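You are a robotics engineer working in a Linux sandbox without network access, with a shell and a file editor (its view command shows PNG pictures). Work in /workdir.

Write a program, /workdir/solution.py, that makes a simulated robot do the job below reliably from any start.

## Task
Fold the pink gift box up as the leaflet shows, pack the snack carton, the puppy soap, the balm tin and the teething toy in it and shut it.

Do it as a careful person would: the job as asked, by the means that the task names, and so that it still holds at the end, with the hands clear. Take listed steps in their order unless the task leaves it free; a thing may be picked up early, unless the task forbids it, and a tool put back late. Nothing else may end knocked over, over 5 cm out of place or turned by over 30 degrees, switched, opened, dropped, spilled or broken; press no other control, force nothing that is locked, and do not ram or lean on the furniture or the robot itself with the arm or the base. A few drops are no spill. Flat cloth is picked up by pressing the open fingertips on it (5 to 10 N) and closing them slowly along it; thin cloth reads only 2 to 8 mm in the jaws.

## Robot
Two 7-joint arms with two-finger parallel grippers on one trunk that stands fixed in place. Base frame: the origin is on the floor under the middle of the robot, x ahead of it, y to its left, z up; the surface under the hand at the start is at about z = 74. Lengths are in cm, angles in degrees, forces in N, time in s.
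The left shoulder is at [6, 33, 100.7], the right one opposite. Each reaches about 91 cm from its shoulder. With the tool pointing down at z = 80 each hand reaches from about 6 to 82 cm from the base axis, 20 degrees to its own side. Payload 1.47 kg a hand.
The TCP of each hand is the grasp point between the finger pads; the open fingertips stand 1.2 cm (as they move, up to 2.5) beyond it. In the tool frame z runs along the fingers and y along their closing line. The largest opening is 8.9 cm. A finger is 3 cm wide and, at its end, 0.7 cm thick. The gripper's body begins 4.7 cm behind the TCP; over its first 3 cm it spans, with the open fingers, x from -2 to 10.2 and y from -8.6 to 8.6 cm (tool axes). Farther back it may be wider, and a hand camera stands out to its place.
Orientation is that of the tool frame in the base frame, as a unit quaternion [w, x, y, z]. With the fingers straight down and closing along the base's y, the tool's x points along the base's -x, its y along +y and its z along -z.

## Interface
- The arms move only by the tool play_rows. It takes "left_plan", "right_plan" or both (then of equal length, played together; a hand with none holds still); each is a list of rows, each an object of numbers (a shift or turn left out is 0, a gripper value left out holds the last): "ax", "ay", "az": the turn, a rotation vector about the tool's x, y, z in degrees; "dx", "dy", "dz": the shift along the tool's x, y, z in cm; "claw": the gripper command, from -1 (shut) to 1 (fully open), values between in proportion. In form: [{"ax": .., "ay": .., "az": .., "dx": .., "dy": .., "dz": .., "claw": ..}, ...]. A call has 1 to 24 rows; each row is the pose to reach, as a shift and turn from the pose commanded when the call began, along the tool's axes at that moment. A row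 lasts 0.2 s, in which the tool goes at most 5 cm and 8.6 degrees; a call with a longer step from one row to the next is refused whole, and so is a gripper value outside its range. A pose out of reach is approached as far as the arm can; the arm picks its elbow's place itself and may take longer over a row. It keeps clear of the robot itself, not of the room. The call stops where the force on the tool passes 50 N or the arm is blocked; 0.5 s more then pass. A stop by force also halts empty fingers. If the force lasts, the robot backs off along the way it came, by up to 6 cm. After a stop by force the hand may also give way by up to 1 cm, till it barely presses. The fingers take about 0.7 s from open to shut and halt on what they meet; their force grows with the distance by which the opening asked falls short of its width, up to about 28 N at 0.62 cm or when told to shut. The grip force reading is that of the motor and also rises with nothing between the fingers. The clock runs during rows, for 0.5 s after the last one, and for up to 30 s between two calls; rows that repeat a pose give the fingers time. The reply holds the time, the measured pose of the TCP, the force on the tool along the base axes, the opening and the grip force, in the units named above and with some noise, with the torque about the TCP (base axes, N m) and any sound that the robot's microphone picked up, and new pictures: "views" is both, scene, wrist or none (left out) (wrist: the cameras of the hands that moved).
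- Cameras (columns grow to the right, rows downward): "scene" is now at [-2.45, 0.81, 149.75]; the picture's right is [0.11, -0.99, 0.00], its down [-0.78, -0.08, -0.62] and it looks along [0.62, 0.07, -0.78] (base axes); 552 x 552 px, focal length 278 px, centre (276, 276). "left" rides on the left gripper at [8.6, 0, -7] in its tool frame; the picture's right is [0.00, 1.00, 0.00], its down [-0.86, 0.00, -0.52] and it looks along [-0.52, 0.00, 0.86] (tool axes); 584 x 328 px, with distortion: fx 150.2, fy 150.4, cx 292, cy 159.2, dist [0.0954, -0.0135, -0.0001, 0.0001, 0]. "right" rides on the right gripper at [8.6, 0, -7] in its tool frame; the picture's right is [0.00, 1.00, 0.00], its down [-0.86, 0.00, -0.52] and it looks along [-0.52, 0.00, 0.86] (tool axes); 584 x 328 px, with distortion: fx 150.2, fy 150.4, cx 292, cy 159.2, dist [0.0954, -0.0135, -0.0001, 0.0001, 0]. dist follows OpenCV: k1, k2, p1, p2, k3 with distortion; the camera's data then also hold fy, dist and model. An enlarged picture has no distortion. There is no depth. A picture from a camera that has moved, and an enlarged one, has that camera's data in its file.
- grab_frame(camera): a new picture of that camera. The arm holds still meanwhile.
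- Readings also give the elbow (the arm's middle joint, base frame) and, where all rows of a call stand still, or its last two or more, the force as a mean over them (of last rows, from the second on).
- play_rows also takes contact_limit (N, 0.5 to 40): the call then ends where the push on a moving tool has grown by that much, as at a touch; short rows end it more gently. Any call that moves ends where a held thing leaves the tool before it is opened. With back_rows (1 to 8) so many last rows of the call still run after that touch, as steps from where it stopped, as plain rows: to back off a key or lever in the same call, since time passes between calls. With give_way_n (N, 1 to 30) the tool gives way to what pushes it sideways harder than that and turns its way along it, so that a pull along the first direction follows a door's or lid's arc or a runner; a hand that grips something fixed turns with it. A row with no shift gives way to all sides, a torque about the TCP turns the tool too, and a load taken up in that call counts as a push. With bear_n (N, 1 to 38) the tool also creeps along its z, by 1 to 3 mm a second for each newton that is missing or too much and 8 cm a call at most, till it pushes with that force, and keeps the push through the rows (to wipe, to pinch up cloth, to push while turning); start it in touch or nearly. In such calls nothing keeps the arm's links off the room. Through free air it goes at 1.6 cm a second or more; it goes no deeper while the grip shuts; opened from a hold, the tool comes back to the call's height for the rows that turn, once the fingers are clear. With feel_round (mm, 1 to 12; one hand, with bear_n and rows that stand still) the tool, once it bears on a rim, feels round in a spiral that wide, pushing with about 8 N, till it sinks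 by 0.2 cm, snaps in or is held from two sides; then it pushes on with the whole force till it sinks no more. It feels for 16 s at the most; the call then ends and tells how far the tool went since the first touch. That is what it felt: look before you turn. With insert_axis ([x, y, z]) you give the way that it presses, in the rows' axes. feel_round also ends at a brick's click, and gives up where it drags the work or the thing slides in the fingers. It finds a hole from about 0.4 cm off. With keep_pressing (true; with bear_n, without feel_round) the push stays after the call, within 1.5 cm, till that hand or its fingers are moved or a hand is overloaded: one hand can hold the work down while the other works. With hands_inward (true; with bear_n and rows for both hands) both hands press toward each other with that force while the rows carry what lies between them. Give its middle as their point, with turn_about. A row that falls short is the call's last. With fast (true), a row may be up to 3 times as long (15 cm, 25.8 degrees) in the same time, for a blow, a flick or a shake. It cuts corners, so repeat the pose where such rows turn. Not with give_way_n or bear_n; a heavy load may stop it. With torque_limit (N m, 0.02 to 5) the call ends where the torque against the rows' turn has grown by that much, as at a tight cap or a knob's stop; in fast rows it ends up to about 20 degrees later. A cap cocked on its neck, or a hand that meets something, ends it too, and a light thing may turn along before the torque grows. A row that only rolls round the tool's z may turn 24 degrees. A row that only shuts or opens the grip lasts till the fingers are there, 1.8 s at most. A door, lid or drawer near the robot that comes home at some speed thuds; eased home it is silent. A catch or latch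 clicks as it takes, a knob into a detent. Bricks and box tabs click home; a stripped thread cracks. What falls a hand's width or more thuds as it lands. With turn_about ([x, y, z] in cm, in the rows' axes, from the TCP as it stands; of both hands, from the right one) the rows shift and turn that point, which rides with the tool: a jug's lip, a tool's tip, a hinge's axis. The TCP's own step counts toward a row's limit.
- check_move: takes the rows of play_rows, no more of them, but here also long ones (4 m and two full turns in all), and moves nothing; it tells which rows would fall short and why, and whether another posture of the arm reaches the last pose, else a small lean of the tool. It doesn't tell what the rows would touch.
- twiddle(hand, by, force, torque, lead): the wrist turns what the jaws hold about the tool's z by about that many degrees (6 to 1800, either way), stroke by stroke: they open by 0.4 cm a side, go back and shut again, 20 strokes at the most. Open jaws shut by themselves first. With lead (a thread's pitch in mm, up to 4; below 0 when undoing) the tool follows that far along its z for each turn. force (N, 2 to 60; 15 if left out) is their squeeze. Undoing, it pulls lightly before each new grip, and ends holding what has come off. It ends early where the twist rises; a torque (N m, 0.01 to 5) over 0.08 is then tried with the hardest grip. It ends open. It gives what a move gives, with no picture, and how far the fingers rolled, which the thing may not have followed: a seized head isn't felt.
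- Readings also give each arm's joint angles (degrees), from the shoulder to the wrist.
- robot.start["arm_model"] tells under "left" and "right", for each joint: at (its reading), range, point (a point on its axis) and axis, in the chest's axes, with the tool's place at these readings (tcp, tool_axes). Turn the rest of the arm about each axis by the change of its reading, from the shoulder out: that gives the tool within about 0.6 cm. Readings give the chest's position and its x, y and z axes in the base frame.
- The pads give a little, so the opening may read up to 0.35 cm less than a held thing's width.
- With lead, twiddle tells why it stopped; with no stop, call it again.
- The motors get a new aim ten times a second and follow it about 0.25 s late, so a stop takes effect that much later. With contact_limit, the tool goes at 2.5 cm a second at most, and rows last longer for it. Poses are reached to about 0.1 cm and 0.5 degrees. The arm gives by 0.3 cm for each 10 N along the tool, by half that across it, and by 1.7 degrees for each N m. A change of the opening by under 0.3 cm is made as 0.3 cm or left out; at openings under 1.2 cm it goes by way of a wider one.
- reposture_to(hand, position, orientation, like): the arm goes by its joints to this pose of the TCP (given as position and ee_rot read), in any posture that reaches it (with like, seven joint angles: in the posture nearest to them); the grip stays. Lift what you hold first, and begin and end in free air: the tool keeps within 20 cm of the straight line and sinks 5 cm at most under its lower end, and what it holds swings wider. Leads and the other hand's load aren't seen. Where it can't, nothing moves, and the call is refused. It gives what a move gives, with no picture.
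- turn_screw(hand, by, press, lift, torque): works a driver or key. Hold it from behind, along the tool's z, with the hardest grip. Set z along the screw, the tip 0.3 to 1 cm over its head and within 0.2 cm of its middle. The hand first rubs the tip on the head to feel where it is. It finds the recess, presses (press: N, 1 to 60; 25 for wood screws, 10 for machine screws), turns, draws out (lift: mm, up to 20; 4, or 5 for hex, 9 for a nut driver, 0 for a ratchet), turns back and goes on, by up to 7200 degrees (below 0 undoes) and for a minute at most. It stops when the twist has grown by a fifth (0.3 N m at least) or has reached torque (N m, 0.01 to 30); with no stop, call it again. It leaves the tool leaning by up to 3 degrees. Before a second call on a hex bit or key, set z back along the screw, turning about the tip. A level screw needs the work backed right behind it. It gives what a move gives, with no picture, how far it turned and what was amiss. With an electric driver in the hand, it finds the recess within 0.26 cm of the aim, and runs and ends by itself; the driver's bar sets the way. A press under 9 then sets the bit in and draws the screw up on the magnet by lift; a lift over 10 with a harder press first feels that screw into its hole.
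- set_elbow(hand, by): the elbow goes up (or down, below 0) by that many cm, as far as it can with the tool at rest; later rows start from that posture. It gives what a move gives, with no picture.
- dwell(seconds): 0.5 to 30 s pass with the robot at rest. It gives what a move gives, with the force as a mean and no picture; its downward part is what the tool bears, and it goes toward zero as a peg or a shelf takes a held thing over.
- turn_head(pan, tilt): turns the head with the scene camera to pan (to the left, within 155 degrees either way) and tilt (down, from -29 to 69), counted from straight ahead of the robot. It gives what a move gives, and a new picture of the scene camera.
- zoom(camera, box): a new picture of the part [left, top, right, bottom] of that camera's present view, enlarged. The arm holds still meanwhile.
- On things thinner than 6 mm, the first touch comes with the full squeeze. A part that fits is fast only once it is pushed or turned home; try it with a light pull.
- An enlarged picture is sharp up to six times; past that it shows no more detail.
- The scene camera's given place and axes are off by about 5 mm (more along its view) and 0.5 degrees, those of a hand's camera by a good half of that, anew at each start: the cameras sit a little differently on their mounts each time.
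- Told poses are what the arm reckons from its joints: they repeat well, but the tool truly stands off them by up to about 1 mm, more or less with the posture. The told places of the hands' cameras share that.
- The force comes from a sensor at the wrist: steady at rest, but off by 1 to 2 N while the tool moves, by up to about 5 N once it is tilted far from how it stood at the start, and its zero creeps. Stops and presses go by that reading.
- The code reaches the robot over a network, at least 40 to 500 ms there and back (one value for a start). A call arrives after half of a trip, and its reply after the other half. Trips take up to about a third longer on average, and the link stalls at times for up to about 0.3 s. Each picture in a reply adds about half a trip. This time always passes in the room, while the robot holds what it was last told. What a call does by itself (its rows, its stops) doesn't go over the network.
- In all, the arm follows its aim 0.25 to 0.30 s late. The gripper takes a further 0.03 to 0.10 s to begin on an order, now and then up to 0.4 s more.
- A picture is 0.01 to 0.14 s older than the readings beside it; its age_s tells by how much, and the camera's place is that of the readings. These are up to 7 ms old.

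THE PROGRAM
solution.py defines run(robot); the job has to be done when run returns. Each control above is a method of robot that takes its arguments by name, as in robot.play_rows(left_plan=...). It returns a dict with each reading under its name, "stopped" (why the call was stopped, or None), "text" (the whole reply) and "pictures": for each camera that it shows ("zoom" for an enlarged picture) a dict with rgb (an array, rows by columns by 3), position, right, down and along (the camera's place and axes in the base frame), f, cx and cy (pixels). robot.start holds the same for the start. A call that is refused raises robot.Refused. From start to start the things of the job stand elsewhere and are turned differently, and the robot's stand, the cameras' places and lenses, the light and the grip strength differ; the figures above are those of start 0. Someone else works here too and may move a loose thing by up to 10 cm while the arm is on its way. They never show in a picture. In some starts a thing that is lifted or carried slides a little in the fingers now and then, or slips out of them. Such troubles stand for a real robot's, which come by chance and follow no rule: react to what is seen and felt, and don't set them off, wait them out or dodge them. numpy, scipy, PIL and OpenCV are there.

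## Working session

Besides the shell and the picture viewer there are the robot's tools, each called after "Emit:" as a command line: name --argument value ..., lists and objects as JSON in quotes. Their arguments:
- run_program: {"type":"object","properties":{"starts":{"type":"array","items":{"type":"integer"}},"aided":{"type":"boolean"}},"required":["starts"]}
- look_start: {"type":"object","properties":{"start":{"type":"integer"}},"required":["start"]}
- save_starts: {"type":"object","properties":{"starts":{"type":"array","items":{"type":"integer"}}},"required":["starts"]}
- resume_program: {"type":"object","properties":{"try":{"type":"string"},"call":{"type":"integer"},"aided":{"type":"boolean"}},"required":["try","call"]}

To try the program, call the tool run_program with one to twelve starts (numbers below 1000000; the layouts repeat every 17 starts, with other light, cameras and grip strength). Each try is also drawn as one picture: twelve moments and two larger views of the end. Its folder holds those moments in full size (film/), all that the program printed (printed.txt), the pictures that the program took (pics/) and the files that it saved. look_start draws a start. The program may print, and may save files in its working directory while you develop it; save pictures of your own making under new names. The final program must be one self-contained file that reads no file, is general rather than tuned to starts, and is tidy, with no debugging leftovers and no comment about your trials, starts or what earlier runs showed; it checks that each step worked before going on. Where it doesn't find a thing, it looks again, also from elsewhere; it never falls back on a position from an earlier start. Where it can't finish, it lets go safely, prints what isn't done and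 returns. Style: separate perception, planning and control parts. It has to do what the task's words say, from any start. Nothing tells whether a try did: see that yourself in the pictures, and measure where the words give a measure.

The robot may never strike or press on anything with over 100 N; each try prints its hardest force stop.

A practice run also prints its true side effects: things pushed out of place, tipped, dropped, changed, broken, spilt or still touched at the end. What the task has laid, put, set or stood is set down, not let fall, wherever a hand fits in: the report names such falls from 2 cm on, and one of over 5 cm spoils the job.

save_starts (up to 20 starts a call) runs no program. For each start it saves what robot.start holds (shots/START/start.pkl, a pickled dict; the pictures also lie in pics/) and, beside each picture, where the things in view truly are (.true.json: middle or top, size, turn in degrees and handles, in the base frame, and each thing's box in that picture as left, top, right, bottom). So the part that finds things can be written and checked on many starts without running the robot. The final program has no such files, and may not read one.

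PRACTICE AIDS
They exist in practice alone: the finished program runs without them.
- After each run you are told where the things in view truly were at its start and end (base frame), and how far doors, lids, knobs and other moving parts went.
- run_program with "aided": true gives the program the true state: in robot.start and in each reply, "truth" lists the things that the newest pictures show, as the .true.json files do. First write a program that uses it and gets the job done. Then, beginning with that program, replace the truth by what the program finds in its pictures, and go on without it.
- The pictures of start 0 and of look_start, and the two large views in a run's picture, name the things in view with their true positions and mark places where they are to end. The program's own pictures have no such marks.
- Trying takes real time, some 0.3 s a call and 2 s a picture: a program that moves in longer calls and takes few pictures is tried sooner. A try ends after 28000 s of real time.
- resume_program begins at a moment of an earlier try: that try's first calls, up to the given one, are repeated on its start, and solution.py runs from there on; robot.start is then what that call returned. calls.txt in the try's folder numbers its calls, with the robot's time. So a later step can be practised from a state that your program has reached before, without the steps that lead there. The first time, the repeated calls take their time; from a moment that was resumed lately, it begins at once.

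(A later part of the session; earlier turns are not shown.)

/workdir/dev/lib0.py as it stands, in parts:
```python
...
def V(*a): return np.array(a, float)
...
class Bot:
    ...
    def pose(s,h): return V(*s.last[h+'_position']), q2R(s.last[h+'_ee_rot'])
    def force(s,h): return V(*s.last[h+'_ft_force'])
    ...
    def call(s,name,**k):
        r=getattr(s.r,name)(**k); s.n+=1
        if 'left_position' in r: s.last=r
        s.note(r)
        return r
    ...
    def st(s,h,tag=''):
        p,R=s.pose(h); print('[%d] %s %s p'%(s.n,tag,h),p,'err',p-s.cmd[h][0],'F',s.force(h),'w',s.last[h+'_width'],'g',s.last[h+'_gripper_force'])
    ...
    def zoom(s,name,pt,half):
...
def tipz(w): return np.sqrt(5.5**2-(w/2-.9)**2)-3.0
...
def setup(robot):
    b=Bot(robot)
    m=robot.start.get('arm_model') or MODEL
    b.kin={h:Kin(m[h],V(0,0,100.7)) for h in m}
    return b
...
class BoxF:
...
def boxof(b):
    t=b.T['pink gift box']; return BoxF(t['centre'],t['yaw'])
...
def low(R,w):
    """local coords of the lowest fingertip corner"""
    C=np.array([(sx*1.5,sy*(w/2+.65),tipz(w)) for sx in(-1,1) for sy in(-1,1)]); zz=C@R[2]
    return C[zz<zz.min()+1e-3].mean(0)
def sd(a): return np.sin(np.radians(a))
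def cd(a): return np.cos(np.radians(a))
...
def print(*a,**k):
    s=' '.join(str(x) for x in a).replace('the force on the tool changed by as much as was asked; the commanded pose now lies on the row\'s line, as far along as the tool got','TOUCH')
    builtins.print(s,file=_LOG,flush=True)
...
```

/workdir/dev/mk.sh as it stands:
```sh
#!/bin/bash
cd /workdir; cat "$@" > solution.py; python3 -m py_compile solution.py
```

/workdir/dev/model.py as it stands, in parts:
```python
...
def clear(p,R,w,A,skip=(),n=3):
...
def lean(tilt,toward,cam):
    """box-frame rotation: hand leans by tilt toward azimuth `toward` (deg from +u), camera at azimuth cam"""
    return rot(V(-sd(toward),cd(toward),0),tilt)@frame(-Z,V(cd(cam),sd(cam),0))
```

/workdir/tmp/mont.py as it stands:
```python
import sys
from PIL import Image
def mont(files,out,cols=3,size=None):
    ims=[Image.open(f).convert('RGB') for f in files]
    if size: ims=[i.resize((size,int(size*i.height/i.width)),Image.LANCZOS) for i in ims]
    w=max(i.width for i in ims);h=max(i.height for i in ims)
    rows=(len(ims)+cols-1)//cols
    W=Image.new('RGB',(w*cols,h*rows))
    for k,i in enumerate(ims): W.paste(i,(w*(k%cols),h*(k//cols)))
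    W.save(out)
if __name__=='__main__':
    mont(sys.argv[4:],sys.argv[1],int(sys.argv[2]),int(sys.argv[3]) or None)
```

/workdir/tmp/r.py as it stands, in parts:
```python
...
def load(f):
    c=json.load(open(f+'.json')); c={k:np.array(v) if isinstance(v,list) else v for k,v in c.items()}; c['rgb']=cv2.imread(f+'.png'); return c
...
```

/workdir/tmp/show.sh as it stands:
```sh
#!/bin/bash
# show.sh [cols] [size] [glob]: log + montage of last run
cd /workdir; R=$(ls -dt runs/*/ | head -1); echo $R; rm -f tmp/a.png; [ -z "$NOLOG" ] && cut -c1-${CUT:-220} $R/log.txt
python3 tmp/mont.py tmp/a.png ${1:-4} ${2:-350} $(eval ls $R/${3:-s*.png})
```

```bash
cd /workdir
cat > dev/st.py <<'EOF'
NM={'front wall':'front','back wall':'back','lid':'lid','tuck flap':'flap'}
for s_,n_ in(('right','R'),('left','L')):
    for a_,b_ in(('front ear','fear'),('back ear','bear'),('outer wall','outer'),('wall top','top'),('inner wall','inner'),('lid wing','wing')): NM[s_+' '+a_]=b_+n_
def tips(w,which=(1,-1)):
    return np.array([(sx*1.4,s*(w/2+d),tipz(w)-(.12 if d==0 else 0)) for s in which for sx in(-1,1) for d in(0,.66)])
def support(R,C,n,soft=.03):
    d=C@R.T@n; wt=np.exp(-(d-d.min())/soft); return (C*wt[:,None]).sum(0)/wt.sum()
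HAND={1:'right',-1:'left'}
class Job:
    def __init__(s,robot):
        s.b=setup(robot); s.A={}; s.w={h:s.b.last[h+'_width'] for h in('left','right')}
        if 'pink gift box' not in s.b.T: s.b.call('grab_frame',camera='scene')
        s.upd()
    def upd(s): s.B=boxof(s.b)
    def rep(s,tag='',h=None):
        b=s.b; o=[]
        for t in b.last.get('truth') or []:
            if 'now' in t:
                n=NM[t['name'][14:]]
                if abs(t['now']-s.A.get(n,0))>.9: o.append('%s=%.0f'%(n,t['now'])); s.A[n]=t['now']
        t=b.T['pink gift box']
        print('[%d]'%b.n,tag,*(s.B.R.T@b.force(k) for k in('left','right') if h in(k,'both')),*t['centre'][:2],int(t['yaw']),'t%s'%t['tilt'] if t['tilt'] else '',*o)
    def look(s,tag,pt=(0,2,6),half=20,cam='scene'):
        b=s.b; pic=b.zoom(cam,s.B(*pt),half); b.last['truth']=b.lastpic.get('truth')
        im=pic['rgb'][...,::-1].copy(); cv2.putText(im,'%d %s'%(b.n,tag),(5,25),0,.9,(0,255,255),2); cv2.imwrite('s%03d.png'%b.n,im); s.rep('look '+str(tag))
    def W(s,pt,R,loc,w=None): return (s.B(*(V(*pt)-R@loc)),s.B.R@R,w)
    def go(s,h,W,**k): return s.b.go(h,W,**k)
    def tip(s,h,loc): p,R=s.b.pose(h); return s.B.R.T@(p+R@loc-s.B.o)
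    def axis(s,h,d): return [float(v) for v in s.b.cmd[h][1].T@s.B.d(*d)]
    def up(s,h,z): p=s.b.cmd[h][0]; s.go(h,(V(p[0],p[1],max(p[2],74+z)),None))
    def jump(s,h,W): s.go(h,(None,None,W[2])); jump(s.b,h,W[0],W[1])
    def park(s,sg,z=22):
        h=HAND[sg]; s.up(h,z); s.jump(h,s.W((sg*30,-4,z),lean(15,90-90*sg,90-60*sg),V(0,0,0),0))
    def hold(s,sg,u,v,w=0,tilt=30,F=30):
        h=HAND[sg]; R=lean(tilt,90-90*sg,90-90*sg); l=low(R,w)
        s.jump(h,s.W((sg*u,v,16),R,l,w)); s.go(h,s.W((sg*u,v,.5),R,l,w))
        p=s.b.cmd[h][0]; s.go(h,[(None,None)]*3,bear_n=F,insert_axis=s.axis(h,(0,0,-1)),keep_pressing=True,give_way_n=1); s.rep('hold',h); s.upd()
    def dwell(s,t): s.b.call('dwell',seconds=t)
    def edge_lift(s,h,E,out,L,R,w,loc,F,top):
        """E: point on the free edge; out: unit vector away from the hinge; L: distance to hinge"""
        E=V(*E); out=V(*out); P=lambda d,z: s.W(E+out*d+Z*z,R,loc,w)
        s.go(h,[P(.8,5),P(.8,.45)])
        s.go(h,P(.8,-.5),contact_limit=2,step=.08); z0=s.tip(h,loc)[2]
        s.go(h,P(.05,z0-.03),step=.12)
        ax=s.axis(h,-out); s.go(h,[(None,None)]*4,bear_n=F,insert_axis=ax); s.rep('edge z0 %.2f %s'%(z0,s.tip(h,loc)),h)
        p0=s.b.cmd[h][0]; zs=np.r_[np.arange(.1,.8,.1),np.linspace(.9,top,17)]
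        s.go(h,[(p0+s.B.d(*(Z*z-out*(L-np.sqrt(L*L-max(0,z-.3)**2)))),None) for z in zs],bear_n=F,insert_axis=ax); s.rep('lifted %s'%s.tip(h,loc),h)
    def back(s):
        h='left'; R=lean(0,0,180); loc=support(R,tips(0),V(0,1,.2)); u=3.5
        s.jump(h,s.W((u,29,12),R,loc,0))
        s.edge_lift(h,(u,28.3,0),(0,1,0),22.3,R,0,loc,4.5,12); s.look('lift',(0,10,5))
        s.go(h,s.W((u,31,13),R,loc),step=1); s.rep('released'); s.upd()
    def back2(s):
        h='left'; u=2
        def Q(a,r,t):
            R=lean(t,90,180); n=V(0,sd(a),-cd(a)); loc=support(R,tips(0),V(0,1,.3))
            return s.W(V(u,5.9,.13)+r*V(0,cd(a),sd(a))+.13*n,R,loc)
        s.go(h,[Q(10,26,15),Q(2,25,20),Q(2,22,20)],step=2); s.rep('under',h)
        s.go(h,[Q(a,21.5,20) for a in np.arange(5,41,5)]); s.rep('40',h)
        s.go(h,[Q(a,21,15) for a in np.arange(45,91,5)]); s.rep('90',h)
        s.go(h,[Q(a,21,15) for a in np.arange(95,126,5)]); s.rep('125',h); s.look('125')
        s.go(h,[Q(a,r,15) for a,r in zip(np.linspace(125,130,12),np.linspace(21,5,12))]); s.rep('slid',h)
        s.go(h,[Q(a,5,15) for a in (133,136,139)]); s.rep('139',h); s.look('139'); s.dwell(25); s.rep('held',h)
        s.go(h,[Q(a,r,15) for a,r in zip(np.linspace(130,120,10),np.linspace(5,21,10))]+[Q(a,21,15) for a in np.arange(115,55,-5)]); s.rep('rel',h); s.look('rel'); s.upd()
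        s.go(h,[s.W((-8,16,30),lean(0,0,180),V(0,0,0)),s.W((-5,-12,28),lean(0,0,180),V(0,0,0))])
    def front(s):
        h='left'; u=5.5
        def Q(a,r,t):
            R=lean(t,-90,180); n=V(0,-sd(a),-cd(a)); loc=support(lean(0,0,180),tips(0),V(0,-1,.3))
            return s.W(V(u,-5.9,.13)+r*V(0,-cd(a),sd(a))+.13*n,R,loc,0)
        s.go(h,[Q(40,14,20),Q(-8,8.5,45),Q(-12,5.2,45)],step=2); s.rep('under',h)
        s.go(h,[Q(a,4.8,45) for a in np.arange(-8,31,4)]); s.rep('30',h); s.look('30')
        s.go(h,[Q(a,4.8,np.interp(a,[30,100],[45,10])) for a in np.arange(35,141,5)]); s.rep('140',h); s.look('140'); s.dwell(25); s.rep('held',h)
        s.go(h,[Q(a,4.8,np.interp(a,[30,100],[45,10])) for a in np.arange(135,49,-7)]+[Q(50,12,10)]); s.rep('rel',h); s.upd()
    def ear(s,sg,fb,top=160,t=20):
        """fb=-1 front, +1 back"""
        h=HAND[sg]; n=('fear' if fb<0 else 'bear')+('R' if sg>0 else 'L'); wall='front' if fb<0 else 'back'
        def Q(a,r=4.6,z=1.0,off=0):
            d=V(sg*cd(a),-fb*sd(a),0); nn=V(sg*sd(a),fb*cd(a),0)
            lv=V(sg*np.interp(a,[0,60,110,160],[30,30,20,10]),fb*np.interp(a,[0,40,90,160],[25,15,-5,-20]))
            R=lean(np.hypot(*lv),np.degrees(np.arctan2(lv[1],lv[0])),90-90*sg); loc=support(R,tips(0),nn+Z*.15,.1)
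            lo=(tips(0)@R[2]).min(); zc=z+(R@loc)[2]-lo
            c=V(sg*8.48,fb*5.9,0)+d*r+nn*(.13+off)
            ctr=R@V(0,0,tipz(0)); p=c-ctr; p+=nn*((ctr-R@loc)@nn); p[2]=z-lo
            return (s.B(*p),s.B.R@R,0)
        s.go(h,[Q(-20,6.5,12,1),Q(-20,5,.6,.5)]); s.rep('pre '+n,h)
        s.go(h,[Q(a,4.0,.6) for a in np.arange(-10,91,7)]); s.rep('90',h)
        s.go(h,[Q(a,3.9,.6) for a in np.linspace(95,top,12)]); s.rep('top',h); s.look(n); s.dwell(t); s.rep('held',h)
        s.go(h,[Q(a,4.0,.6) for a in np.linspace(top,60,12)]+[Q(50,5,12,2)]); s.rep('rel',h); s.upd()
    def drag(s,x,y,yaw):
        h='left'; R=lean(0,0,180); w=8.9; l=V(0,0,tipz(w)); c=(0,4.5)
        s.jump(h,s.W((*c,10),R,l,w)); s.go(h,s.W((*c,.5),R,l,w))
        s.go(h,[(None,None)]*3,bear_n=6); z=s.tip(h,l)[2]
        s.B=BoxF((x,y),yaw); s.go(h,s.W((*c,z),R,l,w),bear_n=6,step=.8,turn=4); s.rep('drag',h); s.up(h,12); s.upd()
EOF
cat > dev/e04.py <<'EOF'
def run(robot):
    j=Job(robot)
    j.drag(48.5,20,-90); j.look('drag')
    j.park(-1)
    j.hold(1,12.5,-2,3.5,33)
    j.back(); j.back2(); j.front(); j.look('walls')
    j.go('left',j.W((-14,-10,14),lean(0,0,180),V(0,0,0)))
    j.ear(-1,-1); j.go('left',j.W((-20,0,14),lean(20,180,180),V(0,0,0))); j.ear(-1,1); j.look('ears')
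EOF
dev/mk.sh dev/lib0.py dev/model.py dev/st.py dev/e04.py; python3 - <<'EOF'
import pickle,numpy as np,cv2
c=pickle.load(open('/workdir/shots/5/start.pkl','rb'))['pictures']['scene']
x=np.arange(37,46,.5); d=np.stack([x,0*x,0*x+74],-1)-c['position']; z=d@c['along']
print(list(zip(x.tolist(),c['rgb'][(c['cy']+c['f']*(d@c['down'])/z).astype(int),(c['cx']+c['f']*(d@c['right'])/z).astype(int),1].tolist())))
EOF
```

```text
[(37.0, 104), (37.5, 102), (38.0, 103), (38.5, 106), (39.0, 96), (39.5, 87), (40.0, 182), (40.5, 177), (41.0, 180), (41.5, 176), (42.0, 178), (42.5, 178), (43.0, 179), (43.5, 183), (44.0, 182), (44.5, 182), (45.0, 183), (45.5, 181)]
```

Emit:
run_program --starts '[5]' --aided true

```text
start 5: the program crashed; ended at 36 s after 17 calls; force stops 0; side effects: gift box right side is still touched; picture: runs/014_start5/film.png
truly, at the start (base frame, cm): pink gift box middle [55.5, 22.3, 74.1], turned -88.0 degrees; snack carton middle [59.9, -24.0, 75.8], turned -159.0 degrees; pink gift box inside top [55.9, 22.3, 74.3], turned -88.0 degrees; puppy soap middle [65.9, -29.1, 75.7], turned -152.0 degrees; balm tin middle [60.9, -16.2, 75.7], turned -156.0 degrees; teething toy middle [54.9, -11.8, 75.7], turned -151.0 degrees; pink gift box right front ear middle [47.3, 10.8, 74.1], turned to -0.0 degrees (shut 90.0, open 0.0); pink gift box front wall middle [46.7, 21.9, 74.1], turned to 0.0 degrees (shut 90.0, open 0.0); pink gift box right outer wall middle [56.0, 10.6, 74.1], turned to -0.0 degrees (shut 90.0, open 0.0); pink gift box right wall top middle [56.1, 7.3, 74.1], turned to 0.0 degrees (shut 90.0, open 0.0); pink gift box right inner wall middle [56.3, 4.2, 74.1], turned to 0.0 degrees (shut 90.0, open 0.0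); gift goods board middle [60.1, -20.7, 74.6], turned -156.0 degrees; pink gift box left front ear middle [46.4, 33.0, 74.1], turned to -0.0 degrees (shut 90.0, open 0.0); pink gift box right back ear middle [64.6, 11.6, 74.1], turned to 0.0 degrees (shut 90.0, open 0.0); pink gift box back wall middle [64.3, 22.7, 74.1], turned to -0.0 degrees (shut 90.0, open 0.0); pink gift box left outer wall middle [55.0, 34.0, 74.1], turned to -0.0 degrees (shut 90.0, open 0.0)
truly, at the end (base frame, cm): pink gift box middle [50.6, 20.5, 74.2], turned -88.0 degrees; snack carton middle [59.9, -24.0, 75.8], turned -159.0 degrees; pink gift box inside top [51.0, 20.5, 74.3], turned -88.0 degrees; puppy soap middle [65.9, -29.1, 75.7], turned -152.0 degrees; balm tin middle [60.9, -16.2, 75.7], turned -156.0 degrees; teething toy middle [54.9, -11.8, 75.7], turned -151.0 degrees; pink gift box right outer wall middle [51.0, 8.7, 74.1], turned to -0.0 degrees (shut 90.0, open 0.0); pink gift box right wall top middle [51.1, 5.5, 74.1], turned to 0.4 degrees (shut 90.0, open 0.0); pink gift box right inner wall middle [51.2, 2.3, 74.2], turned to -0.0 degrees (shut 90.0, open 0.0); pink gift box right front ear middle [42.3, 9.1, 74.2], turned to 0.0 degrees (shut 90.0, open 0.0); pink gift box right back ear middle [59.6, 9.6, 74.2], turned to 0.0 degrees (shut 90.0, open 0.0); pink gift box front wall middle [41.9, 20.2, 74.2], turned to 0.0 degrees (shut 90.0, open 0.0); pink gift box back wall middle [59.4, 20.7, 74.2], turned to -0.0 degrees (shut 90.0, open 0.0); pink gift box right lid wing middle [68.5, 11.1, 74.2], turned to 0.0 degrees (shut 90.0, open 0.0); pink gift box lid middle [68.1, 21.0, 74.2], turned to 0.0 degrees (shut 90.0, open 0.0); pink gift box left outer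 wall middle [50.3, 32.2, 74.2], turned to 0.0 degrees (shut 90.0, open 0.0)
truly, parts that move: pink gift box right front ear turns from 90 (shut) to 0 (open) degrees: -0 at the start, -0 to -0 on the way, 0 at the end; pink gift box front wall turns from 90 (shut) to 0 (open) degrees: 0 at the start, 0 to 0 on the way, 0 at the end; pink gift box right outer wall turns from 90 (shut) to 0 (open) degrees: -0 at the start, -0 to -0 on the way, -0 at the end; pink gift box right wall top turns from 90 (shut) to 0 (open) degrees: 0 at the start, 0 to 0.4 on the way, 0.4 at the end; pink gift box right inner wall turns from 90 (shut) to 0 (open) degrees: 0 at the start, 0 to 0 on the way, -0 at the end; pink gift box left front ear turns from 90 (shut) to 0 (open) degrees: -0 at the start, -0 to -0 on the way, 0 at the end; pink gift box right back ear turns from 90 (shut) to 0 (open) degrees: 0 at the start, 0 to 0 on the way, 0 at the end; pink gift box back wall turns from 90 (shut) to 0 (open) degrees: -0 at the start, -0 to -0 on the way, -0 at the end
Traceback (most recent call last):
  File "solution.py", line 336, in run
    j.back(); j.back2(); j.front(); j.look('walls')
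    ~~~~~~^^
  File "solution.py", line 286, in back
    s.jump(h,s.W((u,29,12),R,loc,0))
    ~~~~~~^^^^^^^^^^^^^^^^^^^^^^^^^^
  File "solution.py", line 267, in jump
    def jump(s,h,W): s.go(h,(None,None,W[2])); jump(s.b,h,W[0],W[1])
                                               ~~~~^^^^^^^^^^^^^^^^^
  File "solution.py", line 138, in jump
    q0=V(*b.last[h+'_joint angles']); p0=b.cmd[h][0]; n=int(np.abs(q-q0).max()/30)+1
                                                                   ~^~~
TypeError: unsupported operand type(s) for -: 'NoneType' and 'float'
```

```bash
CUT=130 /workdir/tmp/show.sh 6 280 | grep -v -e jump -e ' got'
```

```text
runs/014_start5/
[6] drag [-0.5  2.1  5.4] 50.6 20.4 -88 
[8] look drag 50.5 20.3 -88 
[16] hold [ 3.61 -5.63 24.5 ] 50.6 20.5 -88 
```

View /workdir/tmp/a.png

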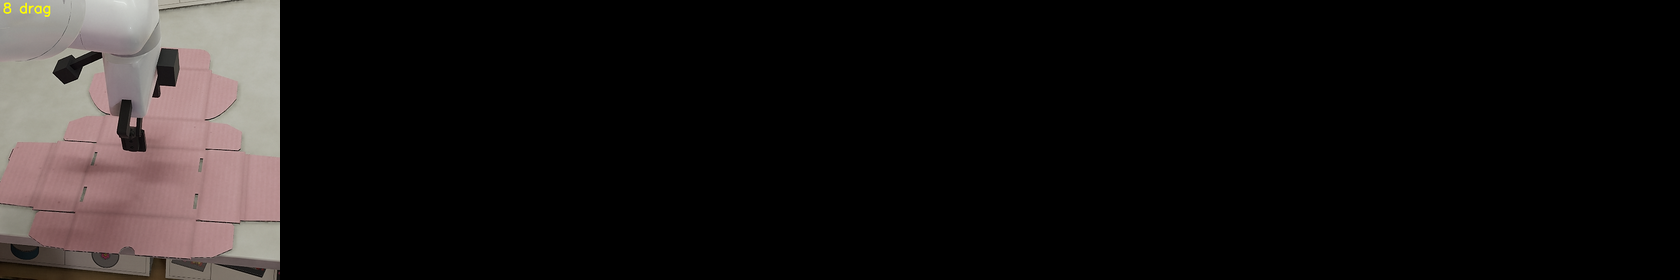

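```bash
cd /workdir && ls -la . dev tmp | head -100
```

```text
.:
total 68
drwxr-xr-x  9 agent agent  4096 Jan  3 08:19 .
drwxr-xr-x 22 root  root   4096 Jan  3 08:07 ..
drwxr-xr-x  2 agent agent  4096 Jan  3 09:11 __pycache__
drwxr-xr-x  2 agent agent  4096 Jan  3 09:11 dev
drwxr-xr-x  2 agent agent  4096 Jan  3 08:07 pics
drwxr-xr-x 15 agent agent  4096 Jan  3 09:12 runs
drwxr-xr-x 19 agent agent  4096 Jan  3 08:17 shots
-rw-r--r--  1 agent agent 21156 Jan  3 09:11 solution.py
drwxr-xr-x  3 agent agent  4096 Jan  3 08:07 start0
drwxr-xr-x  2 agent agent  4096 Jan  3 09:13 tmp

dev:
total 52
drwxr-xr-x 2 agent agent  4096 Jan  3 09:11 .
drwxr-xr-x 9 agent agent  4096 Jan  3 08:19 ..
-rw-r--r-- 1 agent agent  1050 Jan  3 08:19 e01.py
-rw-r--r-- 1 agent agent  1779 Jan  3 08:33 e02.py
-rw-r--r-- 1 agent agent  1095 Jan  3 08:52 e03.py
-rw-r--r-- 1 agent agent   329 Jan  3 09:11 e04.py
-rw-r--r-- 1 agent agent 10421 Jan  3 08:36 lib0.py
-rwxr-xr-x 1 agent agent    83 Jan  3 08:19 mk.sh
-rw-r--r-- 1 agent agent  3823 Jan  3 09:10 model.py
-rw-r--r-- 1 agent agent  6583 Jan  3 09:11 st.py

tmp:
total 10128
drwxr-xr-x 2 agent agent    4096 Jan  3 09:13 .
drwxr-xr-x 9 agent agent    4096 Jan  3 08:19 ..
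-rw-r--r-- 1 agent agent  105929 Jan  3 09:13 a.png
-rw-r--r-- 1 agent agent 2394028 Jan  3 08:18 b.png
-rw-r--r-- 1 agent agent    1108 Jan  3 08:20 g.py
-rw-r--r-- 1 agent agent     885 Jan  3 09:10 k.py
-rw-r--r-- 1 agent agent       0 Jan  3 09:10 log.txt
-rw-r--r-- 1 agent agent 2648807 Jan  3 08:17 m0.png
-rw-r--r-- 1 agent agent 2594314 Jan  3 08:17 m1.png
-rw-r--r-- 1 agent agent 2586132 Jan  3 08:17 m2.png
-rw-r--r-- 1 agent agent     533 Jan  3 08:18 mont.py
-rw-r--r-- 1 agent agent    1287 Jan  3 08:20 r.py
-rw-r--r-- 1 agent agent     843 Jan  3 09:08 r2.py
-rwxr-xr-x 1 agent agent     265 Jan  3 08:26 show.sh
```

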